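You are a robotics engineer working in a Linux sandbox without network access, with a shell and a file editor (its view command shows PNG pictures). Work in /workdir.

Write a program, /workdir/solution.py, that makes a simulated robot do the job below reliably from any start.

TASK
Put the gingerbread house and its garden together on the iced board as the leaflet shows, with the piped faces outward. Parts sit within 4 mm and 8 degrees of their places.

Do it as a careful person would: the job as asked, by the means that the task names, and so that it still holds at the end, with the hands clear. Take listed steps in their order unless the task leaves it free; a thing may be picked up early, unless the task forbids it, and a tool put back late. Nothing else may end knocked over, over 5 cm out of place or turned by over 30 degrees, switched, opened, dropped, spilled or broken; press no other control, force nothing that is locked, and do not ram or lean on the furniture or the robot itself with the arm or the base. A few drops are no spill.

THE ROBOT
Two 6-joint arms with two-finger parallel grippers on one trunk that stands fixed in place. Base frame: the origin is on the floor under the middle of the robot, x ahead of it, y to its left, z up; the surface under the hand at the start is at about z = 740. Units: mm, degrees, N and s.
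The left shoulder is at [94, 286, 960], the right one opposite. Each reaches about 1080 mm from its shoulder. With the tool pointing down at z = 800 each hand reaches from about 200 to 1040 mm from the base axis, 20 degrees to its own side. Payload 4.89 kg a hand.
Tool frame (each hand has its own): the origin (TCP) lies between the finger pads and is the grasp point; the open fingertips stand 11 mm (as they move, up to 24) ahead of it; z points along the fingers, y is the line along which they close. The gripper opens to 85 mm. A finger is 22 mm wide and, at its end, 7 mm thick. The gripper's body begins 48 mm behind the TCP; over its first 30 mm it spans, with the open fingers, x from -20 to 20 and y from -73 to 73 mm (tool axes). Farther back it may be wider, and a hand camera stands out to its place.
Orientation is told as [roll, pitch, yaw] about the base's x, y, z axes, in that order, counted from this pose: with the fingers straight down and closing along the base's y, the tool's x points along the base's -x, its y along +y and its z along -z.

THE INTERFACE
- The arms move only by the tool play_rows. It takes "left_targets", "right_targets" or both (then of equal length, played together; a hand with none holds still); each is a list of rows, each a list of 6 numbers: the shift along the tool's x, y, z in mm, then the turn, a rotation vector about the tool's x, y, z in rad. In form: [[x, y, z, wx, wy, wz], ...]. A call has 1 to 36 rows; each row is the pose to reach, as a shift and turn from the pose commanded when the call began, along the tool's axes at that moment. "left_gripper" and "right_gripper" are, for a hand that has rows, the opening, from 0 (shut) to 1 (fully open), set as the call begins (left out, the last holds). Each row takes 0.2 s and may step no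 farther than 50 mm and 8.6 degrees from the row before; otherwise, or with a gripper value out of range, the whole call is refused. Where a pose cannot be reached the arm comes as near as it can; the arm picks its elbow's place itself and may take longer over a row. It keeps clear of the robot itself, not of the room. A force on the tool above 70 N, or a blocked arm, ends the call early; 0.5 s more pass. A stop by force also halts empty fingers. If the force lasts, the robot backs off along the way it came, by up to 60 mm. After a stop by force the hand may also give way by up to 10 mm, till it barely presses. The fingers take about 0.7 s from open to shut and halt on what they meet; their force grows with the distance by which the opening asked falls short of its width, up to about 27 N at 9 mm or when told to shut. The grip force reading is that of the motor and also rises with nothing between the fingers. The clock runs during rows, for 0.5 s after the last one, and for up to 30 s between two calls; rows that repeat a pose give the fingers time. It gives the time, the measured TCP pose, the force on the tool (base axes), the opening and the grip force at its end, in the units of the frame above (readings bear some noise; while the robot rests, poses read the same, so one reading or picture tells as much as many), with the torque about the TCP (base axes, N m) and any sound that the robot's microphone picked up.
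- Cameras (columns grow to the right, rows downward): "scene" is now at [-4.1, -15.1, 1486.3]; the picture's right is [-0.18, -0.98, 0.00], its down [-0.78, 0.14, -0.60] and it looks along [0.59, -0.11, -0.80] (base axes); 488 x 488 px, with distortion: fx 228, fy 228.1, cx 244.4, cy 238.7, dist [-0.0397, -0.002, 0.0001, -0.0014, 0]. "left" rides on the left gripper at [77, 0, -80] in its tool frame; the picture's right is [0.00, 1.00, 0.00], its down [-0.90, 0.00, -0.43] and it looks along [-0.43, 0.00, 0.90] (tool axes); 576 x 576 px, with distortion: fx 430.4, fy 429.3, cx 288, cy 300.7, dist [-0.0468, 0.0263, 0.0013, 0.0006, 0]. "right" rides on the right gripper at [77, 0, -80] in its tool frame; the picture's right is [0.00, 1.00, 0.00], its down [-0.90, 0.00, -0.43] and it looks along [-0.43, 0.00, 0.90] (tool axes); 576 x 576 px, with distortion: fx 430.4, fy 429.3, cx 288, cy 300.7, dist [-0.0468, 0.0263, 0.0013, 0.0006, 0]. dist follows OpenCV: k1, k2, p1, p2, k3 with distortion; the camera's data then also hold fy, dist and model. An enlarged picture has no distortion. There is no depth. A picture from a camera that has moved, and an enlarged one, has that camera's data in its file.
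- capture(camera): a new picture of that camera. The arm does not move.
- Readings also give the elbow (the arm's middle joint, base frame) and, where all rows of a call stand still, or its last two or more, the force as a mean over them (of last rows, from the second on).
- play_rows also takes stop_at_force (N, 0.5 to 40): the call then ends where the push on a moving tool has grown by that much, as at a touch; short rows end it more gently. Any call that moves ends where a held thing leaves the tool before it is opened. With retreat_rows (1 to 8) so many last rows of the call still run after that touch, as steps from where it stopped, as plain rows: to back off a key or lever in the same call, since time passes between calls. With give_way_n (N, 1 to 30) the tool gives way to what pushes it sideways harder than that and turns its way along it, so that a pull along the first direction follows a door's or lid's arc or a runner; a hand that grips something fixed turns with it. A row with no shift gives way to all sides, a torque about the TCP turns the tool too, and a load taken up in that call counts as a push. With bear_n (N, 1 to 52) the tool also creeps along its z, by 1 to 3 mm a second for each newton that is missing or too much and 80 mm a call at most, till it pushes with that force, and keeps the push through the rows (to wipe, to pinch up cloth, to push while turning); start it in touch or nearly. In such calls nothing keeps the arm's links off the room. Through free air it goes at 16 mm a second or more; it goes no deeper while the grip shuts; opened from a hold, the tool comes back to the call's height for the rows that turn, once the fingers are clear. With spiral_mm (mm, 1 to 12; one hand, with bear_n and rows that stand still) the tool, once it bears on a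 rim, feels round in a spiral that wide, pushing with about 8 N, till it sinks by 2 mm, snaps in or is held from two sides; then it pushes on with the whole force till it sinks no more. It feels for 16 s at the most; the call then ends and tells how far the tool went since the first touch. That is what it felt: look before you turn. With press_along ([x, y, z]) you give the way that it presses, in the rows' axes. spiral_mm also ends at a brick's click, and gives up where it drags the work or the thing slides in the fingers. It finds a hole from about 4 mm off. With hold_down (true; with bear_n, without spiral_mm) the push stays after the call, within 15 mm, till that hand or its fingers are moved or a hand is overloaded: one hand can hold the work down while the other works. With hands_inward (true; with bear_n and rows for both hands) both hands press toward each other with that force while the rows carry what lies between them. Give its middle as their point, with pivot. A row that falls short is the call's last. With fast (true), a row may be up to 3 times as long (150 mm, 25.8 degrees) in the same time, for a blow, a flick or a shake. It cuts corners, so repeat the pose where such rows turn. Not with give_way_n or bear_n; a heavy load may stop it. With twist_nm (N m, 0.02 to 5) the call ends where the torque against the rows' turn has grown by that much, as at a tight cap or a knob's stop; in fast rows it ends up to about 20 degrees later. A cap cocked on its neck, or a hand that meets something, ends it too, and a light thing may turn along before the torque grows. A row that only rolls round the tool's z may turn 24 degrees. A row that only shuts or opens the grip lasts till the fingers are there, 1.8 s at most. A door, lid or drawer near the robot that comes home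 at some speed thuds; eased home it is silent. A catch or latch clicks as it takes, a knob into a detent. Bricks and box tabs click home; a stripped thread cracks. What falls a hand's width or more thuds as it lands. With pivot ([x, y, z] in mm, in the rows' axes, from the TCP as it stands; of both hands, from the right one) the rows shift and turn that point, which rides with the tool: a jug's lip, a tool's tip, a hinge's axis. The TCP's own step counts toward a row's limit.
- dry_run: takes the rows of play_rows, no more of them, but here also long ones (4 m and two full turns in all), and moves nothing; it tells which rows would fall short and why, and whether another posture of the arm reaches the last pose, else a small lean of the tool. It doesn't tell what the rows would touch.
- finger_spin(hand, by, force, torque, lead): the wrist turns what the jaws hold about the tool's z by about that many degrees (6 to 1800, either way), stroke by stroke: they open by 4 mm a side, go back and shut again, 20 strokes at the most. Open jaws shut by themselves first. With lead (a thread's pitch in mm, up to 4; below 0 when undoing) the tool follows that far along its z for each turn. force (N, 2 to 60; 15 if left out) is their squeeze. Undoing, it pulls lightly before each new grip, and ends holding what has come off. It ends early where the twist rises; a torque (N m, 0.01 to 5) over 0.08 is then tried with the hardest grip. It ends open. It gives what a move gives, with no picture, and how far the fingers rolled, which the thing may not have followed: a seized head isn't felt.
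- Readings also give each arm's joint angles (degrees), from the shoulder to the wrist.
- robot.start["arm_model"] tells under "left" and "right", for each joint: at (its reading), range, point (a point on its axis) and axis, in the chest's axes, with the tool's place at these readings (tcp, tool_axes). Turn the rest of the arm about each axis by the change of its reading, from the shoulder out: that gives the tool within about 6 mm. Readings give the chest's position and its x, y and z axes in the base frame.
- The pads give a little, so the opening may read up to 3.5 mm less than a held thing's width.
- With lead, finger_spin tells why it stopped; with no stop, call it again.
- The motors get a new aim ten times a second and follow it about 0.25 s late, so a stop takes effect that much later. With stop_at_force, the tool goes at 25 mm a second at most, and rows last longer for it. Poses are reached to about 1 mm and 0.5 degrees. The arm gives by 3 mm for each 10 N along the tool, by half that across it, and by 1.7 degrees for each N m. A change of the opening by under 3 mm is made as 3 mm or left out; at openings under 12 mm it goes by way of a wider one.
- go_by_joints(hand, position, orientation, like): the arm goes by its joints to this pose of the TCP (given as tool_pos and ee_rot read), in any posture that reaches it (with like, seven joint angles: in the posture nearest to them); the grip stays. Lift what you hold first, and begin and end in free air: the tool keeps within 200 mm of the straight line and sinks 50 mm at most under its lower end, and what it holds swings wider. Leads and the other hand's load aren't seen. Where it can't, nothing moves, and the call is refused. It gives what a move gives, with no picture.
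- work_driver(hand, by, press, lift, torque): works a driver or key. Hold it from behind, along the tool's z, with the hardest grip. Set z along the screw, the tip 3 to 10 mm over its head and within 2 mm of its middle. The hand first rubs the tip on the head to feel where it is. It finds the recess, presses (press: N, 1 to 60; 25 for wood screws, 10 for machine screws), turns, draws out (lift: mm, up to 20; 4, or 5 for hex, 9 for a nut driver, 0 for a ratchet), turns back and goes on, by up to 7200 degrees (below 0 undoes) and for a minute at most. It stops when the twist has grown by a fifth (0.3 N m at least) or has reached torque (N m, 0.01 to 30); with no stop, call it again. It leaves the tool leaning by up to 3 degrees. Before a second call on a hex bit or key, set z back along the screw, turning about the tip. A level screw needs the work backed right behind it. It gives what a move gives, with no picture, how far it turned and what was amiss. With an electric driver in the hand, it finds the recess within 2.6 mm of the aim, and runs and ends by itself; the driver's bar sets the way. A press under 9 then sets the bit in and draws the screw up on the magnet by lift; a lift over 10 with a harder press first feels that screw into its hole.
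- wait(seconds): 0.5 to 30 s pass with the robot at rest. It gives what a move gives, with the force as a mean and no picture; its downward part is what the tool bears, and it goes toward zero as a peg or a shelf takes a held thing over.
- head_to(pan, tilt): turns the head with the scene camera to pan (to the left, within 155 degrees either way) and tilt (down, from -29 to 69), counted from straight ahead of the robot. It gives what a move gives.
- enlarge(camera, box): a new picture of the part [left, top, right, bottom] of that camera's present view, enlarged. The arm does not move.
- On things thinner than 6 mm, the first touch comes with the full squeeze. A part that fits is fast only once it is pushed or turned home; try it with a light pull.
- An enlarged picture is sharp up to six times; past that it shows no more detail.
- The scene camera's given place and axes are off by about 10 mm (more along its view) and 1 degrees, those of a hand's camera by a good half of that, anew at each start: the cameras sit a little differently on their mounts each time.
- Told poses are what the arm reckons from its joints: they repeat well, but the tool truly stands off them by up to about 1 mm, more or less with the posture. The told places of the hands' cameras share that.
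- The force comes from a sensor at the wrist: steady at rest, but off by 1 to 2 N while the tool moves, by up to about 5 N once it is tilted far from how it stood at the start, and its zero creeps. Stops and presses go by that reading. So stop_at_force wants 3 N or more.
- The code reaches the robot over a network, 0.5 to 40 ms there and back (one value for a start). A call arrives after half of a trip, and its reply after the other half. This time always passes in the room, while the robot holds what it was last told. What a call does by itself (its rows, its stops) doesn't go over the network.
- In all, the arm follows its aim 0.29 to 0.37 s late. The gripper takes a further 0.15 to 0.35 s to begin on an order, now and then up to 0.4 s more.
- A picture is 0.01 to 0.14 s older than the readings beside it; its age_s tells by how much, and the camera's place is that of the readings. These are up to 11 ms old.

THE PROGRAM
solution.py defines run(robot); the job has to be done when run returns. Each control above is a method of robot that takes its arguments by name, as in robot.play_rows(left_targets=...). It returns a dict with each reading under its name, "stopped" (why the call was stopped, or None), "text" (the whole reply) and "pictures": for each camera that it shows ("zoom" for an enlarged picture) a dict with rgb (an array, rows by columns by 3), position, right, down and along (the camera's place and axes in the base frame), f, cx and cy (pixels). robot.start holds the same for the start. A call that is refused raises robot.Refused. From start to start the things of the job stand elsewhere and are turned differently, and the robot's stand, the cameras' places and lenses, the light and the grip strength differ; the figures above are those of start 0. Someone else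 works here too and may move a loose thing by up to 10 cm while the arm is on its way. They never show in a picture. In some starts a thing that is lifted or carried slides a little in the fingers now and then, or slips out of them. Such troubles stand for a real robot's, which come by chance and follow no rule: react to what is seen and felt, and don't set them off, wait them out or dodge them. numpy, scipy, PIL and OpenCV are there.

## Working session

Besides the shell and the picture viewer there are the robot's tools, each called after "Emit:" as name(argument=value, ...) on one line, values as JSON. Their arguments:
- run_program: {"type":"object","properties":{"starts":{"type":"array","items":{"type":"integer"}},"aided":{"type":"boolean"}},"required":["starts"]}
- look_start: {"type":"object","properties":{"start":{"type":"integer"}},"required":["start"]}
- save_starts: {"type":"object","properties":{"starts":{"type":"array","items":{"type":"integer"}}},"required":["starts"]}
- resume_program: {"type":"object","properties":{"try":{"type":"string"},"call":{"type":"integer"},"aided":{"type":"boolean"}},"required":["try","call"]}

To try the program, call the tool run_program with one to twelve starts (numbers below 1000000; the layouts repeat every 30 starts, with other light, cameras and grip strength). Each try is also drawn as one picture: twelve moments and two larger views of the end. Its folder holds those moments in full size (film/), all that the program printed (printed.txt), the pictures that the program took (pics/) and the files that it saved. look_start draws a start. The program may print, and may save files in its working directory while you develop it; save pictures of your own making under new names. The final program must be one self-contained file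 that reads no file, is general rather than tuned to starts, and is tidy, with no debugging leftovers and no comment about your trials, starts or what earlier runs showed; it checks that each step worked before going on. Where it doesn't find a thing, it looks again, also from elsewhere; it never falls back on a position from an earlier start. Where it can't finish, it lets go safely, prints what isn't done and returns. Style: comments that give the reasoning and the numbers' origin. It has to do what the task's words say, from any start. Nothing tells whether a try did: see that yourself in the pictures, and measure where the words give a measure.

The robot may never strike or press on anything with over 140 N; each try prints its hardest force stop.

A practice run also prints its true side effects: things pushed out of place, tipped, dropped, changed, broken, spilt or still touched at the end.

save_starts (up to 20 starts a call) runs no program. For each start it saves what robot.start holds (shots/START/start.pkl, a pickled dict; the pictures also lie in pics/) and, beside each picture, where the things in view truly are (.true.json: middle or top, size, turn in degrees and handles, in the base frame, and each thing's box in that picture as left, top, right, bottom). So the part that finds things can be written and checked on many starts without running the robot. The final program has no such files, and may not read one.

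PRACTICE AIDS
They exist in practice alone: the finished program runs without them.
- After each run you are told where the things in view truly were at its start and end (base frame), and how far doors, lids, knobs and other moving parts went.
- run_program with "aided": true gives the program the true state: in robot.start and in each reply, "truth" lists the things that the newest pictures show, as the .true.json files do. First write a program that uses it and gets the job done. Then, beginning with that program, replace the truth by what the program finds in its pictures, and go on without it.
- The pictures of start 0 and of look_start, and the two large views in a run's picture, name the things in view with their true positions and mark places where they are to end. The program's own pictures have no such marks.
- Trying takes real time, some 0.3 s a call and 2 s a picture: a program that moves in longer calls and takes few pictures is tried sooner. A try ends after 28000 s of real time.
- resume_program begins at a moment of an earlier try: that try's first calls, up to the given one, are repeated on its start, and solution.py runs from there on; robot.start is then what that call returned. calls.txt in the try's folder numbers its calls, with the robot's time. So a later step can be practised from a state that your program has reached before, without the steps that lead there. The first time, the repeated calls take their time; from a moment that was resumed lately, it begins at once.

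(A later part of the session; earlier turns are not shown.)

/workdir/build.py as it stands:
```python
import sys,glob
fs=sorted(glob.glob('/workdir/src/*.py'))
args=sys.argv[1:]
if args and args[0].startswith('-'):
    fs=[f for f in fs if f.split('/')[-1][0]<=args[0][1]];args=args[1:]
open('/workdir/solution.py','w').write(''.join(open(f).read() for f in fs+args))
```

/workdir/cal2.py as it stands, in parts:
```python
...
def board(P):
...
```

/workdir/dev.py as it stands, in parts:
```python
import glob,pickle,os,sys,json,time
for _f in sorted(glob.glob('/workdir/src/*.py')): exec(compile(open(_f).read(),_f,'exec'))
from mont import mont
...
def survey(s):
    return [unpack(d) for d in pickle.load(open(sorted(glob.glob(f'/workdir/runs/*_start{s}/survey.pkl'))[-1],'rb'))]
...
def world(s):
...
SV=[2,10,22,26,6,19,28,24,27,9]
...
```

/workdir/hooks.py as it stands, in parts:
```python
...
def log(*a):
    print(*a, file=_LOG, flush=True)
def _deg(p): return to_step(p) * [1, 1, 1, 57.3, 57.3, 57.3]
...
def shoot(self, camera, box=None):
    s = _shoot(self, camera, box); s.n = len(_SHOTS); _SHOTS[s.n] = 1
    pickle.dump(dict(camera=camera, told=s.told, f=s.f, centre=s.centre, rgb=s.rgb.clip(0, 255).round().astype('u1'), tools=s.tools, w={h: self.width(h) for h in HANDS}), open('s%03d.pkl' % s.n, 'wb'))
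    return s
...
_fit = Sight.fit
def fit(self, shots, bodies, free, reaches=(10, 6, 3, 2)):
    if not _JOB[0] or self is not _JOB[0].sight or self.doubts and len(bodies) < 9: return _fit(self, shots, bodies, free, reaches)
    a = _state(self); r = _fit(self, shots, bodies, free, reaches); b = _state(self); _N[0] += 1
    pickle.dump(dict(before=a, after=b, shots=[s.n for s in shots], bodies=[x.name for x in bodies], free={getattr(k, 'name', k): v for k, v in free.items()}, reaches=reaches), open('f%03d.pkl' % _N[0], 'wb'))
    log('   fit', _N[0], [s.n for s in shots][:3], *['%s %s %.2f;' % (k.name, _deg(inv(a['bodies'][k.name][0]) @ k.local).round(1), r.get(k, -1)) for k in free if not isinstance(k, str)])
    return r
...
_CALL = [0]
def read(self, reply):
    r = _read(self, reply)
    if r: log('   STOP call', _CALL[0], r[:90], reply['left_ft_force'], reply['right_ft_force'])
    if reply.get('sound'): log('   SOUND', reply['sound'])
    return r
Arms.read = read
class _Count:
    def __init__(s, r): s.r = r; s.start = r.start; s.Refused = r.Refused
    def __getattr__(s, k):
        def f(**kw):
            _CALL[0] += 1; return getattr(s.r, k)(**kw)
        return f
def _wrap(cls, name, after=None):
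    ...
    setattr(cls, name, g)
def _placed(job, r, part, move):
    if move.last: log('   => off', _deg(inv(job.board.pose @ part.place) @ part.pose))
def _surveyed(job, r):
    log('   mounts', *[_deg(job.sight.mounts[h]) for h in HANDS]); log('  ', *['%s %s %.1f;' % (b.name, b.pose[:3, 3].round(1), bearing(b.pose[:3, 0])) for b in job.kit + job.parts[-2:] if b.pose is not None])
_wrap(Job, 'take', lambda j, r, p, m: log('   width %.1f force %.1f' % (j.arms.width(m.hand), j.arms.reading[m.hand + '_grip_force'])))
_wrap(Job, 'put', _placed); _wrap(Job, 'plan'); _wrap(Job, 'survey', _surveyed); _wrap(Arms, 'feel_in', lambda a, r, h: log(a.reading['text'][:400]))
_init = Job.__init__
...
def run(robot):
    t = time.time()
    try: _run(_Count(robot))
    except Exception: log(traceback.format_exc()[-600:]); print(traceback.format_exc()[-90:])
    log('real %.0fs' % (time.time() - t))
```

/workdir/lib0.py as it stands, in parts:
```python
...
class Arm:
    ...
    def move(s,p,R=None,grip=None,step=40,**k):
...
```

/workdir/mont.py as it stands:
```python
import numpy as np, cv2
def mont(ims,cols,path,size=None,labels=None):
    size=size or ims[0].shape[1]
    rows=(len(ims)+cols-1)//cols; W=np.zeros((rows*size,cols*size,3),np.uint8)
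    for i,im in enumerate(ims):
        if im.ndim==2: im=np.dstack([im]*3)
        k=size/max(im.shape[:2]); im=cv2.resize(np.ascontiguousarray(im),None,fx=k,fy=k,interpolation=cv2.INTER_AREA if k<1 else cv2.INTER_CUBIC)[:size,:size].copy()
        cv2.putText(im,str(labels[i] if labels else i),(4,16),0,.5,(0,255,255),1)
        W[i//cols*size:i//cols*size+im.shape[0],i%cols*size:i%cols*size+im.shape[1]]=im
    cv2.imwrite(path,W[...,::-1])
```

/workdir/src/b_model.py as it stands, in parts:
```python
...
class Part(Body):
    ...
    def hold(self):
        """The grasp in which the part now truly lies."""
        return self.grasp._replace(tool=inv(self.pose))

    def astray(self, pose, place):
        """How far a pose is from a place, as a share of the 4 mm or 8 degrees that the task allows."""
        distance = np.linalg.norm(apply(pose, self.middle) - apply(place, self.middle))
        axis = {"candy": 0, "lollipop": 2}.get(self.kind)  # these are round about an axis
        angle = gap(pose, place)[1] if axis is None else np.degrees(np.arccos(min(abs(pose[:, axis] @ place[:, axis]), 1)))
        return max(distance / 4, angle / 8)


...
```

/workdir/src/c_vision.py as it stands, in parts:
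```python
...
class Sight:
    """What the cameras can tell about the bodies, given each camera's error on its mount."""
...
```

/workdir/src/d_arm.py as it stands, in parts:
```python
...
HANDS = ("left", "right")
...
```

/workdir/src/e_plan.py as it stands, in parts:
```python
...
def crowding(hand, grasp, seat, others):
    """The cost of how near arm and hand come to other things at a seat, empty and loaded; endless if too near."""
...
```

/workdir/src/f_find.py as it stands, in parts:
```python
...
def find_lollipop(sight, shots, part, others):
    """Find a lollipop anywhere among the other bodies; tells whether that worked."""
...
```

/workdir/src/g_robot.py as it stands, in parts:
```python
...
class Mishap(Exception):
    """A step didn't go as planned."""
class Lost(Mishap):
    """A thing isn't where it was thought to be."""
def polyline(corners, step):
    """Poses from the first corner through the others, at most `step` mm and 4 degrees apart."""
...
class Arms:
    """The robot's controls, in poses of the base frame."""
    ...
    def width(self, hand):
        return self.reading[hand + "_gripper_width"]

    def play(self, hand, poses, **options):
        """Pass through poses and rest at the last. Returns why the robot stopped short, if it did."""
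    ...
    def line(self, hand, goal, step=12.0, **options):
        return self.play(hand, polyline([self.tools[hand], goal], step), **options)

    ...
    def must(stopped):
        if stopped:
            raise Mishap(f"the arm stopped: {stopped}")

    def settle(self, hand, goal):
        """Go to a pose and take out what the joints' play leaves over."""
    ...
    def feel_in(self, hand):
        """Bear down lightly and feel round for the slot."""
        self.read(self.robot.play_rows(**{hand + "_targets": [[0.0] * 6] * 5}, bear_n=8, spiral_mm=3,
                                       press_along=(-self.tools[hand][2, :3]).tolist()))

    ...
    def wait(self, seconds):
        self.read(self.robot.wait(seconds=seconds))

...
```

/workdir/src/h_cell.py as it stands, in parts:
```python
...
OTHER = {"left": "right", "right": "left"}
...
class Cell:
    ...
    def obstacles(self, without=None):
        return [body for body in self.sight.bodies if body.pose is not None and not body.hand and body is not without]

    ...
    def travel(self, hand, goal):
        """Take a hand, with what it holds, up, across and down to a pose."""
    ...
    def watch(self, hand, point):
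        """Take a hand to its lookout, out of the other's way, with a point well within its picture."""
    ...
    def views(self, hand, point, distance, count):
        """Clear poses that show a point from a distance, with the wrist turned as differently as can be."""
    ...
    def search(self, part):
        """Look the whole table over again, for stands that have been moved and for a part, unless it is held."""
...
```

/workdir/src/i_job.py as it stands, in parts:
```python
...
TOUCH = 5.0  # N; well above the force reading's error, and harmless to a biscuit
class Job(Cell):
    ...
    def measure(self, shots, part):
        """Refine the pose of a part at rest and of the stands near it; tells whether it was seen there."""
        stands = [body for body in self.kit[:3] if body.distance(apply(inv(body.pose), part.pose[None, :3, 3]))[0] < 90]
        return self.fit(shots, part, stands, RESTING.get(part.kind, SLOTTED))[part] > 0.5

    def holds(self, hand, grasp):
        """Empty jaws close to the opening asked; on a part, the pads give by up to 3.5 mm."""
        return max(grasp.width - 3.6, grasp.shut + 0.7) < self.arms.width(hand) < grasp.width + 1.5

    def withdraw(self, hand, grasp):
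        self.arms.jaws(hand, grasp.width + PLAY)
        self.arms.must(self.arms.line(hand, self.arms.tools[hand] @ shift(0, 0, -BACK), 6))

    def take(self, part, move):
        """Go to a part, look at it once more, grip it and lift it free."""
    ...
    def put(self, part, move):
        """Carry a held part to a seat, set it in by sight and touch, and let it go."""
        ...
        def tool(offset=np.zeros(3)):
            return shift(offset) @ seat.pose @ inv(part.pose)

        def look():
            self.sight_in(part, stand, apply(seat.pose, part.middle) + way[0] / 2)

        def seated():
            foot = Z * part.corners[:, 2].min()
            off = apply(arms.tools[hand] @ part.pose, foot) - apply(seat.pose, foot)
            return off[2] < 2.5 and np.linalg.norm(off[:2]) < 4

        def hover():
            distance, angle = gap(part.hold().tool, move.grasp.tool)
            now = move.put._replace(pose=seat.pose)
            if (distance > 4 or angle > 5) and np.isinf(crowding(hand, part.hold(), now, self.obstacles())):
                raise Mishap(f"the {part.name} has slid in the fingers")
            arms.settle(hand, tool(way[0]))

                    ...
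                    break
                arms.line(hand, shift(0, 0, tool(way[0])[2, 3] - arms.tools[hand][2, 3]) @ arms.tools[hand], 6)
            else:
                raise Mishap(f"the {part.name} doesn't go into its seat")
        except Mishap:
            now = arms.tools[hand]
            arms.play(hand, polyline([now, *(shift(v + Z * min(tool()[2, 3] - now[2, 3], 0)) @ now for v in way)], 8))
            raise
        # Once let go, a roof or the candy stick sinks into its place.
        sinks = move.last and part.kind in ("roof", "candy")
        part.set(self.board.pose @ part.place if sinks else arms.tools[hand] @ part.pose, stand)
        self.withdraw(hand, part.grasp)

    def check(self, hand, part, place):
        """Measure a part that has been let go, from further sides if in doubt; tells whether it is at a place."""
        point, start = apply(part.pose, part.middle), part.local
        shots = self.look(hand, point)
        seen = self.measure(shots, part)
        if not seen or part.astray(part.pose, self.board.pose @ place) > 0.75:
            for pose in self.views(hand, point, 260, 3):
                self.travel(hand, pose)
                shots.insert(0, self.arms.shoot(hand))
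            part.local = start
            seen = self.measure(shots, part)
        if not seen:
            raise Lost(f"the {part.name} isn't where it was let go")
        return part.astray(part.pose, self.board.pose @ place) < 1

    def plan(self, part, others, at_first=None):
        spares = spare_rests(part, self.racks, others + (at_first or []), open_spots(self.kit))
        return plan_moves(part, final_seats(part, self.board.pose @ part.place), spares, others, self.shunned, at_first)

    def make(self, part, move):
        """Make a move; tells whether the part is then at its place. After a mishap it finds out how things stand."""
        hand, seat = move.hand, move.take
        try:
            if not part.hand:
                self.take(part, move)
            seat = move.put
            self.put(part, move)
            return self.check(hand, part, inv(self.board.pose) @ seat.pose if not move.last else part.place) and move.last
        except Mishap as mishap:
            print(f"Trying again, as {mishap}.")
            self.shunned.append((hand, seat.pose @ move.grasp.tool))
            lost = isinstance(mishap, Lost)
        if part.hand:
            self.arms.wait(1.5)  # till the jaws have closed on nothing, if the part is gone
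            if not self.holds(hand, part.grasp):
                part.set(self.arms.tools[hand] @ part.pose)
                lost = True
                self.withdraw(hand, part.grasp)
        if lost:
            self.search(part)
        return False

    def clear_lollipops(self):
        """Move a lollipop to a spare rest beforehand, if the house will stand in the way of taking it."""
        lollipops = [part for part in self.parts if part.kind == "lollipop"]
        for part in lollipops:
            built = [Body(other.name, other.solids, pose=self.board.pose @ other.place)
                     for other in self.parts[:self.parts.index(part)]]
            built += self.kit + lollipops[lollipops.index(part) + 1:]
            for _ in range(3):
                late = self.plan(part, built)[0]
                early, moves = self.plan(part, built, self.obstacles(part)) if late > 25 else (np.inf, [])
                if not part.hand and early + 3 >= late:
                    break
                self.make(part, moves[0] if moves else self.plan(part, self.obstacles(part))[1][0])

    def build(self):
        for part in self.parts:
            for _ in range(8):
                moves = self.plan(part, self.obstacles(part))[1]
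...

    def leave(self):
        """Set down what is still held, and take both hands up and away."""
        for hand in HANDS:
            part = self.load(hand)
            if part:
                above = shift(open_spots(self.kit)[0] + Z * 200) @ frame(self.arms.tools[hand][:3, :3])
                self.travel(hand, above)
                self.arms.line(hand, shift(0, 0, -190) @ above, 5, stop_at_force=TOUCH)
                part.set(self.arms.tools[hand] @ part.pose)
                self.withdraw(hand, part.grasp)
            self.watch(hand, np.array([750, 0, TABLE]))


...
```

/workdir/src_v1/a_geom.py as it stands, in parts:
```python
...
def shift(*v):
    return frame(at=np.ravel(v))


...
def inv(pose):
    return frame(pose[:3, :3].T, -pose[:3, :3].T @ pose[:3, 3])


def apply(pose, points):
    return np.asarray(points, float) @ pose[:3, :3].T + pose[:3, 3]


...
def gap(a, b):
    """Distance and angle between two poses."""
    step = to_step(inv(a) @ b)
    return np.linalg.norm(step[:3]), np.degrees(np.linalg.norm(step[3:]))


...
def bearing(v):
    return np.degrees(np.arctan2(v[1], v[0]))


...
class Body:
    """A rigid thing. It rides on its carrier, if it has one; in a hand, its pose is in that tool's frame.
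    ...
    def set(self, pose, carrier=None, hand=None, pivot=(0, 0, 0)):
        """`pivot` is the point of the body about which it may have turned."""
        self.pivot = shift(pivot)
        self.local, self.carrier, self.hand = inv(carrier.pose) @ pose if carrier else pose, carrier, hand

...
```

```bash
cd /workdir; python3 - <<'E'
def sub(p,*pairs):
    p='/workdir/'+p;s=open(p).read()
    for a,b in pairs:
        assert s.count(a)==1,(p,a,s.count(a))
        s=s.replace(a,b)
    open(p,'w').write(s)
s=open('src/i_job.py').read()
a=s.index('        def hover():');b=s.index('        # Once let go')
s=s[:a]+'''        def approach(offsets):
            distance, angle = gap(part.hold().tool, move.grasp.tool)
            now = move.put._replace(pose=seat.pose)
            if (distance > 4 or angle > 5) and np.isinf(crowding(hand, part.hold(), now, self.obstacles())):
                raise Mishap(f"the {part.name} has slid in the fingers")
            if len(offsets):
                arms.must(arms.play(hand, polyline([arms.tools[hand], *map(tool, offsets)], 8)))
            arms.settle(hand, tool(way[0]))

        def back_out(offsets):
            now = arms.tools[hand]
            ends = [shift(*v[:2], max(tool(v)[2, 3] - now[2, 3], 0)) @ now for v in offsets]
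            arms.play(hand, polyline([now, *ends], 8))

        self.watch(OTHER[hand], seat.pose[:3, 3])
        self.travel(hand, tool(way[-1]))
        look()
        try:
            approach(way[::-1])
            for attempt in range(4):
                look()
                approach([])
                arms.line(hand, tool(), 2.5, stop_at_force=TOUCH)
                if attempt and not seated() and part.kind != "lollipop":
                    arms.feel_in(hand)
                if part.grasp.shut:  # so lightly held, it may have given way unfelt
                    look()
                if seated():
                    break
                back_out(way[:1])
            else:
                raise Mishap(f"the {part.name} doesn't go into its seat")
        except Mishap:
            back_out(way)
            raise
'''+s[b:]
a=s.index('    def check(');b=s.index('    def plan(')
s=s[:a]+'''    def astray(self, part):
        return part.astray(part.pose, self.board.pose @ part.place)

    def check(self, part, move):
        """Measure a part that has been let go, and from further sides if there is any doubt."""
        point, start = apply(part.pose, part.middle), part.local
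        shots = self.look(move.hand, point)
        if self.measure(shots, part) and (not move.last or self.astray(part) < 0.75):
            return
        for pose in self.views(move.hand, point, 260, 3):
            self.travel(move.hand, pose)
            shots.insert(0, self.arms.shoot(move.hand))
        part.local = start
        if not self.measure(shots, part):
            raise Lost(f"the {part.name} isn't where it was let go")

'''+s[b:]
a=s.index('    def make(');b=s.index('    def leave(')
s=s[:a]+'''    def make(self, part, move):
        """Make a move. After a mishap, find out how things stand, so that the next move can be planned from there."""
        hand, seat = move.hand, move.take
        try:
            if not part.hand:
                self.take(part, move)
            seat = move.put
            self.put(part, move)
            self.check(part, move)
            return
        except Mishap as mishap:
            print(f"Trying again, as {mishap}.")
            self.shunned.append((hand, seat.pose @ move.grasp.tool))
            lost = isinstance(mishap, Lost)
        if part.hand:
            self.arms.wait(1.5)  # till the jaws have closed on nothing, if the part is gone
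            if not self.holds(hand, part.grasp):
                part.set(self.arms.tools[hand] @ part.pose)
                self.withdraw(hand, part.grasp)
                lost = True
        if lost:
            self.search(part)

    def clear_lollipops(self):
        """Move a lollipop to a spare rest beforehand, if the house will stand in the way of taking it."""
        for i, part in enumerate(self.parts):
            built = [Body(other.name, other.solids, pose=self.board.pose @ other.place) for other in self.parts[:i]]
            built += self.kit + self.parts[i + 1:]
            for _ in range(4 if part.kind == "lollipop" else 0):
                late = np.inf if part.hand else self.plan(part, built)[0]
                early, moves = self.plan(part, built, self.obstacles(part)) if late > 25 else (np.inf, [])
                if early + 3 >= late:
                    break
                self.make(part, moves[0])
            if part.hand:
                raise Mishap(f"there is no rest for the {part.name}")

    def build(self):
        for part in self.parts:
            for _ in range(8):
                moves = self.plan(part, self.obstacles(part))[1]
                if not moves:
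                    break
                self.make(part, moves[0])
                if not part.hand and self.astray(part) < 1:
                    self.done.append(part)
                    break
            if part.hand or self.astray(part) > 2:  # if it is only a little off, the next parts can still follow
                raise Mishap(f"the {part.name} can't be brought to its place")

'''+s[b:]
open('src/i_job.py','w').write(s)
sub('hooks.py',
("def _placed(job, r, part, move):\n    if move.last: log('   => off', _deg(inv(job.board.pose @ part.place) @ part.pose))",
 "def _placed(job, r, part, move):\n    if move.last: log('   => off', _deg(inv(job.board.pose @ part.place) @ part.pose).round(1), '%.2f' % job.astray(part))"),
("_wrap(Job, 'put', _placed); _wrap(Job, 'plan');","_wrap(Job, 'put'); _wrap(Job, 'check', _placed); _wrap(Job, 'search', lambda j, r, p: _surveyed(j, r)); _wrap(Job, 'plan', lambda j, r, *a: log('   cost %.1f moves %d' % (r[0], len(r[1]))));"),
("log(a.reading['text'][:400])","log('   ', str(a.reading['stopped'])[:200])"),
("    if not _JOB[0] or self is not _JOB[0].sight or self.doubts and len(bodies) < 9: return _fit(self, shots, bodies, free, reaches)\n",
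 "    if not _JOB[0] or self is not _JOB[0].sight or self.doubts and len(bodies) < 9: return _fit(self, shots, bodies, free, reaches)\n"),
("    except Exception: log(traceback.format_exc()[-600:]); print(traceback.format_exc()[-90:])","    except Exception: log(traceback.format_exc()[-900:]); print(traceback.format_exc()[-190:])"),
("log('   STOP call', _CALL[0], r[:90],","log('   STOP call', _CALL[0], r[:130],"),
)
s=open('hooks.py').read()
s=s.replace("class _Count:","""_jaws = Arms.jaws
def jaws(self, hand, opening):
    _jaws(self, hand, opening)
    if opening in (0, 20, 53): log('   jaws %g -> %.1f, %.1f N' % (opening, self.width(hand), self.reading[hand + '_grip_force']))
Arms.jaws = jaws
class _Count:""")
open('hooks.py','w').write(s)
E
cat > t.py <<'E'
from dev import *
# lollipop search on the saved surveys with the new streak score
for s in SV:
    K,P=world(s);S=Sight(K+P);sh=survey(s)
    for p in P[-2:]: p.set(None)
    S.fit(sh,[b for b in S.bodies if b.pose is not None],{**{b:(5,5,.3,0,0,1) for b in K},**{h:S.doubts[h] for h in HANDS}},(14,8,4,2))
    for p in P[-2:]:
        t=time.time();ok=find_lollipop(S,sh,p,[b for b in S.bodies if b.pose is not None and b is not p]);T=getattr(p,'truth',None)
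        print(s,p.name,ok,len(sh),ok and (apply(p.pose,p.middle).round(0),round(bearing(p.pose[:3,2])+90),round(np.degrees(np.arccos(p.pose[2,2]))), round(S.fit(sh,[p],{p:(.1,.1,.1,.1,.1,0)},(2,))[p],2)),T and (T['centre'],T['yaw'],T['tilt']),'%.1fs'%(time.time()-t))
E
export OMP_NUM_THREADS=1 OPENBLAS_NUM_THREADS=1; python3 t.py
```

```text
2 red lollipop True 6 (array([984., 145., 752.]), 68, 79, np.float64(0.96)) ([985.0, 156.0, 748.0], 68.0, 80) 0.8s
2 yellow lollipop True 6 (array([832.,  58., 760.]), -69, 79, np.float64(0.93)) ([831.0, 70.0, 758.0], -70.0, 80) 0.9s
10 red lollipop True 6 (array([ 629., -243.,  755.]), 76, 95, np.float64(0.96)) ([631.0, -238.0, 752.0], 75.0, 92) 0.8s
10 yellow lollipop True 6 (array([507., 121., 748.]), 146, 85, np.float64(0.93)) ([509.0, 126.0, 748.0], 144.0, 80) 0.8s
22 red lollipop True 6 (array([1008.,  124.,  743.]), -76, 62, np.float64(0.87)) None 0.8s
22 yellow lollipop True 6 (array([650.,  60., 750.]), 23, 90, np.float64(0.93)) ([665.0, 60.0, 748.0], 24.0, 80) 0.8s
26 red lollipop True 6 (array([915.,  48., 753.]), 39, 104, np.float64(0.9)) None 0.8s
26 yellow lollipop True 6 (array([659.,  28., 757.]), 86, 78, np.float64(0.92)) ([677.0, 20.0, 757.0], 85.0, 77) 0.8s
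6 red lollipop True 6 (array([1009.,  -34.,  747.]), 211, 76, np.float64(0.91)) ([1012.0, -18.0, 747.0], -148.0, 77) 0.7s
6 yellow lollipop True 6 (array([983., 154., 750.]), 142, 88, np.float64(0.72)) ([986.0, 172.0, 748.0], 150.0, 80) 0.8s
19 red lollipop True 6 (array([ 993., -145.,  749.]), 208, 80, np.float64(0.94)) ([994.0, -141.0, 748.0], -151.0, 80) 0.9s
19 yellow lollipop True 6 (array([852., 311., 747.]), 79, 84, np.float64(0.95)) ([853.0, 315.0, 748.0], 76.0, 80) 0.8s
28 red lollipop True 6 (array([1004., -214.,  756.]), 49, 95, np.float64(0.84)) ([991.0, -227.0, 748.0], 40.0, 80) 0.9s
28 yellow lollipop True 6 (array([855., 188., 765.]), 86, 92, np.float64(0.83)) ([846.0, 176.0, 748.0], -93.0, 80) 0.7s
24 red lollipop True 6 (array([777.,  42., 749.]), -78, 81, np.float64(0.98)) ([772.0, 39.0, 748.0], -75.0, 80) 0.7s
24 yellow lollipop True 6 (array([659., -17., 745.]), -4, 71, np.float64(0.97)) ([655.0, -19.0, 748.0], -5.0, 80) 0.7s
27 red lollipop True 6 (array([727., 137., 757.]), -11, 105, np.float64(0.97)) ([719.0, 117.0, 754.0], -14.0, 98) 0.8s
27 yellow lollipop True 6 (array([869., 373., 757.]), 176, 85, np.float64(0.81)) ([864.0, 355.0, 748.0], -180.0, 80) 0.8s
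9 red lollipop True 6 (array([770., 226., 754.]), -43, 67, np.float64(0.95)) ([781.0, 238.0, 754.0], -46.0, 67) 0.8s
9 yellow lollipop True 6 (array([728.,  80., 756.]), -14, 77, np.float64(0.93)) ([739.0, 91.0, 758.0], -11.0, 80) 0.8s
```

```bash
cd /workdir; python3 build.py hooks.py; python3 -m pyflakes solution.py 2>/dev/null | head; python3 -c "
import runpy; runpy.run_path('solution.py')"
```

```text
(no output)
```

Emit:
run_program(starts=[0,1,4,5,7,8,19,28])

```text
start 0: the program ran to its end; ended at 845 s after 597 calls; force stops 0; side effects: none; picture: runs/022_start0/film.png
truly, at the start (base frame, mm): iced cake board middle [709.0, -69.0, 755.0], turned 101.0 degrees; gingerbread wall middle [814.0, -331.0, 785.0], turned 114.0 degrees; door gable middle [704.0, -379.0, 812.0], turned 114.0 degrees; gingerbread roof middle [659.0, 254.0, 797.0], turned 91.0 degrees; gingerbread wall middle [759.0, -355.0, 785.0], turned 114.0 degrees; window gable middle [649.0, -403.0, 812.0], turned 114.0 degrees; gingerbread roof middle [599.0, 253.0, 797.0], turned 91.0 degrees; tall tree biscuit middle [721.0, 185.0, 794.0], turned 91.0 degrees; short tree biscuit middle [718.0, 325.0, 780.0], turned 91.0 degrees; red lollipop middle [533.0, 270.0, 748.0], turned 9.0 degrees; yellow lollipop middle [899.0, 149.0, 748.0], turned -58.0 degrees; candy stick middle [834.0, 257.0, 765.0], turned 91.0 degrees; leaflet middle [392.0, -126.0, 873.0], turned 94.0 degrees; biscuit rack middle [732.0, -367.0, 751.0], turned 114.0 degrees; biscuit rack middle [719.0, 255.0, 752.0], turned 91.0 degrees
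truly, at the end (base frame, mm): iced cake board middle [706.0, -70.0, 755.0], turned 101.0 degrees; gingerbread wall middle [670.0, -36.0, 791.0], turned -169.0 degrees; door gable middle [717.0, -68.0, 818.0], turned 100.0 degrees; gingerbread roof middle [672.0, -40.0, 849.0], turned -170.0 degrees; gingerbread wall middle [685.0, -114.0, 791.0], turned 10.0 degrees; window gable middle [638.0, -83.0, 819.0], turned -79.0 degrees; gingerbread roof middle [685.0, -111.0, 849.0], turned 10.0 degrees; tall tree biscuit middle [775.0, -157.0, 800.0], turned 101.0 degrees; short tree biscuit middle [737.0, 36.0, 786.0], turned 101.0 degrees; gingerbread fence middle [787.0, -55.0, 774.0], turned 101.0 degrees; red lollipop middle [794.0, -106.0, 786.0], turned -31.0 degrees; yellow lollipop middle [775.0, -2.0, 786.0], turned -43.0 degrees; candy stick middle [678.0, -75.0, 887.0], turned -170.0 degrees
The house and its garden are together.

start 1: the program ran to its end; ended at 999 s after 691 calls; force stops 0; side effects: ginger red on the floor; picture: runs/022_start1/film.png
truly, at the start (base frame, mm): iced cake board middle [815.0, -231.0, 755.0], turned 78.0 degrees; gingerbread wall middle [859.0, -512.0, 785.0], turned 80.0 degrees; door gable middle [741.0, -491.0, 812.0], turned 80.0 degrees; gingerbread roof middle [677.0, 94.0, 797.0], turned 89.0 degrees; gingerbread wall middle [800.0, -501.0, 785.0], turned 80.0 degrees; window gable middle [682.0, -480.0, 812.0], turned 80.0 degrees; gingerbread roof middle [617.0, 95.0, 797.0], turned 89.0 degrees; tall tree biscuit middle [736.0, 23.0, 794.0], turned 89.0 degrees; short tree biscuit middle [738.0, 163.0, 780.0], turned 89.0 degrees; gingerbread fence middle [737.0, 93.0, 768.0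], turned 89.0 degrees; red lollipop middle [646.0, -10.0, 754.0], turned -129.0 degrees; yellow lollipop middle [798.0, -61.0, 748.0], turned 178.0 degrees; candy stick middle [852.0, 91.0, 765.0], turned 89.0 degrees; leaflet middle [454.0, -248.0, 873.0], turned 85.0 degrees; biscuit rack middle [770.0, -496.0, 751.0], turned 80.0 degrees; biscuit rack middle [737.0, 93.0, 752.0], turned 89.0 degrees
truly, at the end (base frame, mm): iced cake board middle [815.0, -231.0, 755.0], turned 78.0 degrees; gingerbread wall middle [794.0, -186.0, 791.0], turned 169.0 degrees; door gable middle [824.0, -233.0, 818.0], turned 78.0 degrees; gingerbread roof middle [793.0, -190.0, 849.0], turned 168.0 degrees; gingerbread wall middle [777.0, -263.0, 791.0], turned -12.0 degrees; window gable middle [746.0, -217.0, 818.0], turned -102.0 degrees; gingerbread roof middle [776.0, -260.0, 849.0], turned -12.0 degrees; tall tree biscuit middle [843.0, -337.0, 800.0], turned 78.0 degrees; short tree biscuit middle [883.0, -145.0, 786.0], turned 78.0 degrees; gingerbread fence middle [895.0, -248.0, 774.0], turned 79.0 degrees; yellow lollipop middle [798.0, -61.0, 748.0], turned 178.0 degrees; candy stick middle [785.0, -225.0, 887.0], turned 168.0 degrees
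Trying again, as the left roof or its seat isn't where it should be.
Trying again, as the red lollipop has slid in the fingers.
Trying again, as the red lollipop has slid in the fingers.
Trying again, as the red lollipop has slid in the fingers.
Trying again, as the red lollipop isn't where it was let go.
Stopped, as the red lollipop can't be brought to its place.
Not in place: red lollipop, yellow lollipop.

start 4: the program ran to its end; ended at 684 s after 445 calls; force stops 0; side effects: none; picture: runs/022_start4/film.png
truly, at the start (base frame, mm): iced cake board middle [822.0, -251.0, 755.0], turned -82.0 degrees; gingerbread wall middle [818.0, -488.0, 785.0], turned 98.0 degrees; door gable middle [700.0, -506.0, 812.0], turned 98.0 degrees; gingerbread roof middle [731.0, 22.0, 797.0], turned 99.0 degrees; gingerbread wall middle [759.0, -497.0, 785.0], turned 98.0 degrees; window gable middle [640.0, -515.0, 812.0], turned 98.0 degrees; gingerbread roof middle [671.0, 13.0, 797.0], turned 99.0 degrees; tall tree biscuit middle [800.0, -38.0, 794.0], turned 99.0 degrees; short tree biscuit middle [780.0, 100.0, 780.0], turned 99.0 degrees; gingerbread fence middle [790.0, 31.0, 768.0], turned 99.0 degrees; red lollipop middle [856.0, 64.0, 758.0], turned -11.0 degrees; yellow lollipop middle [618.0, -128.0, 748.0], turned 65.0 degrees; candy stick middle [904.0, 48.0, 765.0], turned 99.0 degrees; leaflet middle [460.0, -375.0, 873.0], turned 84.0 degrees; biscuit rack middle [729.0, -501.0, 751.0], turned 98.0 degrees; biscuit rack middle [790.0, 31.0, 752.0], turned 99.0 degrees
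truly, at the end (base frame, mm): iced cake board middle [822.0, -251.0, 755.0], turned -82.0 degrees; gingerbread wall middle [857.0, -285.0, 791.0], turned 8.0 degrees; door gable middle [811.0, -251.0, 818.0], turned -82.0 degrees; gingerbread roof middle [856.0, -281.0, 849.0], turned 8.0 degrees; gingerbread wall middle [847.0, -206.0, 791.0], turned -172.0 degrees; window gable middle [892.0, -240.0, 818.0], turned 98.0 degrees; gingerbread roof middle [847.0, -210.0, 849.0], turned -172.0 degrees; tall tree biscuit middle [758.0, -161.0, 800.0], turned -83.0 degrees; short tree biscuit middle [786.0, -355.0, 786.0], turned -82.0 degrees; gingerbread fence middle [768.0, -259.0, 759.0], turned -82.0 degrees; red lollipop middle [857.0, 64.0, 758.0], turned -11.0 degrees; yellow lollipop middle [618.0, -128.0, 748.0], turned 65.0 degrees; candy stick middle [851.0, -245.0, 887.0], turned 8.0 degrees
Trying again, as the fence has slipped out.
Stopped, as the left hand has no clear way.
Not in place: fence, red lollipop, yellow lollipop.

start 5: the program ran to its end; ended at 887 s after 554 calls; force stops 0; side effects: ginger fence broken; picture: runs/022_start5/film.png
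truly, at the start (base frame, mm): iced cake board middle [685.0, -300.0, 755.0], turned -90.0 degrees; gingerbread wall middle [783.0, -563.0, 785.0], turned 84.0 degrees; door gable middle [664.0, -550.0, 812.0], turned 84.0 degrees; gingerbread roof middle [671.0, -24.0, 797.0], turned 101.0 degrees; gingerbread wall middle [724.0, -556.0, 785.0], turned 84.0 degrees; window gable middle [604.0, -544.0, 812.0], turned 84.0 degrees; gingerbread roof middle [612.0, -36.0, 797.0], turned 101.0 degrees; tall tree biscuit middle [743.0, -82.0, 794.0], turned 101.0 degrees; short tree biscuit middle [717.0, 56.0, 780.0], turned 101.0 degrees; gingerbread fence middle [730.0, -13.0, 768.0], turned 101.0 degrees; red lollipop middle [696.0, 163.0, 748.0], turned -89.0 degrees; yellow lollipop middle [773.0, 115.0, 752.0], turned -157.0 degrees; candy stick middle [843.0, 9.0, 765.0], turned 101.0 degrees; leaflet middle [412.0, -233.0, 873.0], turned 96.0 degrees; biscuit rack middle [730.0, -13.0, 752.0], turned 101.0 degrees
truly, at the end (base frame, mm): iced cake board middle [685.0, -300.0, 755.0], turned -90.0 degrees; gingerbread wall middle [714.0, -340.0, 791.0], turned 0.0 degrees; door gable middle [674.0, -301.0, 818.0], turned -90.0 degrees; gingerbread roof middle [718.0, -336.0, 849.0], turned 0.0 degrees; gingerbread wall middle [715.0, -260.0, 791.0], turned -180.0 degrees; window gable middle [755.0, -301.0, 819.0], turned 90.0 degrees; gingerbread roof middle [717.0, -265.0, 849.0], turned -180.0 degrees; tall tree biscuit middle [635.0, -202.0, 800.0], turned -91.0 degrees; short tree biscuit middle [635.0, -398.0, 786.0], turned -91.0 degrees; gingerbread fence middle [730.0, -13.0, 768.0], turned 101.0 degrees; red lollipop middle [696.0, 163.0,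 748.0], turned -89.0 degrees; yellow lollipop middle [773.0, 114.0, 752.0], turned -157.0 degrees; candy stick middle [716.0, -301.0, 887.0], turned 0.0 degrees
Trying again, as the fence or its seat isn't where it should be.
Trying again, as the fence or its seat isn't where it should be.
Trying again, as the fence or its seat isn't where it should be.
Trying again, as the fence or its seat isn't where it should be.
Trying again, as the fence or its seat isn't where it should be.
Trying again, as the fingers didn't get the fence.
Trying again, as the fingers didn't get the fence.
Stopped, as the fence can't be brought to its place.
Not in place: fence, red lollipop, yellow lollipop.

start 7: the program ran to its end; ended at 905 s after 572 calls; force stops 0; side effects: none; picture: runs/022_start7/film.png
truly, at the start (base frame, mm): iced cake board middle [760.0, -107.0, 755.0], turned -176.0 degrees; gingerbread wall middle [887.0, -328.0, 785.0], turned 103.0 degrees; door gable middle [770.0, -355.0, 812.0], turned 103.0 degrees; gingerbread roof middle [726.0, 267.0, 797.0], turned 78.0 degrees; gingerbread wall middle [829.0, -342.0, 785.0], turned 103.0 degrees; window gable middle [712.0, -369.0, 812.0], turned 103.0 degrees; gingerbread roof middle [667.0, 279.0, 797.0], turned 78.0 degrees; tall tree biscuit middle [770.0, 186.0, 794.0], turned 78.0 degrees; short tree biscuit middle [799.0, 323.0, 780.0], turned 78.0 degrees; gingerbread fence middle [785.0, 254.0, 768.0], turned 78.0 degrees; red lollipop middle [818.0, 148.0, 753.0], turned -10.0 degrees; yellow lollipop middle [931.0, 83.0, 748.0], turned -162.0 degrees; candy stick middle [897.0, 231.0, 765.0], turned 78.0 degrees; leaflet middle [446.0, -88.0, 873.0], turned 93.0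 degrees; biscuit rack middle [785.0, 254.0, 752.0], turned 78.0 degrees; biscuit rack middle [800.0, -348.0, 751.0], turned 103.0 degrees
truly, at the end (base frame, mm): iced cake board middle [760.0, -106.0, 755.0], turned -176.0 degrees; gingerbread wall middle [722.0, -140.0, 791.0], turned -84.0 degrees; door gable middle [758.0, -95.0, 818.0], turned -175.0 degrees; gingerbread roof middle [726.0, -137.0, 849.0], turned -85.0 degrees; gingerbread wall middle [802.0, -132.0, 791.0], turned 96.0 degrees; window gable middle [765.0, -175.0, 819.0], turned 5.0 degrees; gingerbread roof middle [797.0, -134.0, 849.0], turned 95.0 degrees; tall tree biscuit middle [854.0, -49.0, 800.0], turned -175.0 degrees; short tree biscuit middle [658.0, -63.0, 786.0], turned -176.0 degrees; gingerbread fence middle [754.0, -25.0, 774.0], turned -176.0 degrees; red lollipop middle [807.0, -20.0, 786.0], turned -125.0 degrees; yellow lollipop middle [701.0, -30.0, 786.0], turned -32.0 degrees; candy stick middle [761.0, -136.0, 887.0], turned -85.0 degrees
Trying again, as the fingers met something on their way to the red lollipop.
The house and its garden are together.

start 8: the program ran to its end; ended at 681 s after 428 calls; force stops 0; side effects: none; picture: runs/022_start8/film.png
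truly, at the start (base frame, mm): iced cake board middle [765.0, -197.0, 755.0], turned 85.0 degrees; gingerbread wall middle [851.0, -486.0, 785.0], turned 111.0 degrees; door gable middle [739.0, -528.0, 812.0], turned 111.0 degrees; gingerbread roof middle [718.0, 71.0, 797.0], turned 88.0 degrees; gingerbread wall middle [795.0, -507.0, 785.0], turned 111.0 degrees; window gable middle [683.0, -550.0, 812.0], turned 111.0 degrees; gingerbread roof middle [658.0, 73.0, 797.0], turned 88.0 degrees; tall tree biscuit middle [776.0, 0.0, 794.0], turned 88.0 degrees; short tree biscuit middle [780.0, 140.0, 780.0], turned 88.0 degrees; gingerbread fence middle [778.0, 70.0, 768.0], turned 88.0 degrees; red lollipop middle [908.0, -147.0, 748.0], turned 175.0 degrees; yellow lollipop middle [936.0, -64.0, 748.0], turned -76.0 degrees; candy stick middle [893.0, 66.0, 765.0], turned 88.0 degrees; leaflet middle [499.0, -261.0, 873.0], turned 87.0 degrees; biscuit rack middle [778.0, 70.0, 752.0], turned 88.0 degrees; biscuit rack middle [767.0, -518.0, 751.0], turned 111.0 degrees
truly, at the end (base frame, mm): iced cake board middle [765.0, -197.0, 755.0], turned 85.0 degrees; gingerbread wall middle [739.0, -155.0, 791.0], turned 176.0 degrees; door gable middle [774.0, -198.0, 819.0], turned 84.0 degrees; gingerbread roof middle [739.0, -159.0, 849.0], turned 175.0 degrees; gingerbread wall middle [732.0, -233.0, 791.0], turned -5.0 degrees; window gable middle [696.0, -191.0, 818.0], turned -96.0 degrees; gingerbread roof middle [734.0, -230.0, 849.0], turned -5.0 degrees; tall tree biscuit middle [805.0, -298.0, 800.0], turned 85.0 degrees; short tree biscuit middle [824.0, -104.0, 786.0], turned 85.0 degrees; gingerbread fence middle [563.0, 50.0, 758.0], turned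 85.0 degrees; red lollipop middle [908.0, -147.0, 748.0], turned 175.0 degrees; yellow lollipop middle [936.0, -64.0, 748.0], turned -76.0 degrees; candy stick middle [736.0, -195.0, 887.0], turned 175.0 degrees
Trying again, as the fence or its seat isn't where it should be.
Trying again, as the fence has slid in the fingers.
Stopped, as the fence can't be brought to its place.
Not in place: fence, red lollipop, yellow lollipop.

start 19: the program ran to its end; ended at 708 s after 464 calls; force stops 0; side effects: ginger red is still touched; picture: runs/022_start19/film.png
truly, at the start (base frame, mm): iced cake board middle [805.0, -95.0, 755.0], turned 5.0 degrees; gingerbread wall middle [916.0, -371.0, 785.0], turned 119.0 degrees; door gable middle [811.0, -429.0, 812.0], turned 119.0 degrees; gingerbread roof middle [787.0, 153.0, 797.0], turned 85.0 degrees; gingerbread wall middle [864.0, -400.0, 785.0], turned 119.0 degrees; window gable middle [758.0, -458.0, 812.0], turned 119.0 degrees; gingerbread roof middle [728.0, 158.0, 797.0], turned 85.0 degrees; tall tree biscuit middle [841.0, 78.0, 794.0], turned 85.0 degrees; short tree biscuit middle [853.0, 218.0, 780.0], turned 85.0 degrees; gingerbread fence middle [847.0, 148.0, 768.0], turned 85.0 degrees; red lollipop middle [994.0, -141.0, 748.0], turned -151.0 degrees; yellow lollipop middle [853.0, 315.0, 748.0], turned 76.0 degrees; candy stick middle [962.0, 138.0, 765.0], turned 85.0 degrees; leaflet middle [530.0, -190.0, 873.0], turned 96.0 degrees; biscuit rack middle [847.0, 148.0, 752.0], turned 85.0 degrees
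truly, at the end (base frame, mm): iced cake board middle [805.0, -95.0, 755.0], turned 5.0 degrees; door gable middle [805.0, -106.0, 819.0], turned 5.0 degrees; gingerbread roof middle [837.0, -63.0, 849.0], turned 95.0 degrees; gingerbread wall middle [762.0, -69.0, 791.0], turned -85.0 degrees; gingerbread roof middle [765.0, -67.0, 849.0], turned -85.0 degrees; tall tree biscuit middle [711.0, -154.0, 800.0], turned 6.0 degrees; short tree biscuit middle [907.0, -138.0, 786.0], turned 5.0 degrees; gingerbread fence middle [812.0, -177.0, 774.0], turned 5.0 degrees; red lollipop middle [769.0, -263.0, 786.0], turned -12.0 degrees; yellow lollipop middle [853.0, 315.0, 748.0], turned 76.0 degrees; candy stick middle [801.0, -65.0, 887.0], turned 95.0 degrees; biscuit rack middle [837.0, -415.0, 751.0], turned 119.0 degrees; leaflet middle [530.0, -190.0, 873.0], turned 96.0 degrees; biscuit rack middle [847.0, 148.0, 752.0], turned 85.0 degrees
Trying again, as the red lollipop has slid in the fingers.
Stopped, as the red lollipop can't be brought to its place.
Stopped, as the right hand has no clear way.
Not in place: red lollipop, yellow lollipop.

start 28: the program ran to its end; ended at 1066 s after 639 calls; force stops 0; side effects: none; picture: runs/022_start28/film.png
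truly, at the start (base frame, mm): iced cake board middle [827.0, -270.0, 755.0], turned 86.0 degrees; gingerbread wall middle [906.0, -533.0, 785.0], turned 106.0 degrees; door gable middle [791.0, -567.0, 812.0], turned 106.0 degrees; gingerbread roof middle [727.0, 54.0, 797.0], turned 88.0 degrees; gingerbread wall middle [849.0, -550.0, 785.0], turned 106.0 degrees; window gable middle [734.0, -584.0, 812.0], turned 106.0 degrees; gingerbread roof middle [667.0, 56.0, 797.0], turned 88.0 degrees; tall tree biscuit middle [784.0, -18.0, 794.0], turned 88.0 degrees; short tree biscuit middle [789.0, 122.0, 780.0], turned 88.0 degrees; gingerbread fence middle [786.0, 52.0, 768.0], turned 88.0 degrees; red lollipop middle [991.0, -227.0, 748.0], turned 40.0 degrees; yellow lollipop middle [846.0, 176.0, 748.0], turned -93.0 degrees; candy stick middle [901.0, 48.0, 765.0], turned 88.0 degrees; leaflet middle [507.0, -278.0, 873.0], turned 91.0 degrees; biscuit rack middle [786.0, 52.0, 752.0], turned 88.0 degrees
truly, at the end (base frame, mm): iced cake board middle [827.0, -270.0, 755.0], turned 86.0 degrees; gingerbread wall middle [800.0, -226.0, 791.0], turned 176.0 degrees; door gable middle [836.0, -270.0, 818.0], turned 85.0 degrees; gingerbread roof middle [799.0, -231.0, 849.0], turned 176.0 degrees; gingerbread wall middle [793.0, -306.0, 791.0], turned -4.0 degrees; window gable middle [756.0, -264.0, 818.0], turned -95.0 degrees; gingerbread roof middle [791.0, -303.0, 849.0], turned -4.0 degrees; tall tree biscuit middle [870.0, -371.0, 800.0], turned 86.0 degrees; short tree biscuit middle [885.0, -176.0, 786.0], turned 85.0 degrees; gingerbread fence middle [859.0, -92.0, 743.0], turned -28.0 degrees; red lollipop middle [619.0, -635.0, 748.0], turned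 138.0 degrees; yellow lollipop middle [846.0, 176.0, 748.0], turned -93.0 degrees; candy stick middle [796.0, -267.0, 887.0], turned -4.0 degrees
Trying again, as the red lollipop doesn't go into its seat.
Trying again, as the arm stopped: stopped in row 6 (right hand): the held thing left the tool; the commanded pose is now the measured one.
Trying again, as the short tree or its seat isn't where it should be.
Trying again, as the short tree or its seat isn't where it should be.
Trying again, as the arm stopped: stopped in row 10 (right hand): the held thing left the tool; the commanded pose is now the measured one.
Trying again, as the fence isn't where it was.
Trying again, as the fence isn't where it was.
Trying again, as the fence isn't where it was.
Trying again, as the fence isn't where it was.
Stopped, as the fence can't be brought to its place.
Not in place: fence, red lollipop, yellow lollipop.
```

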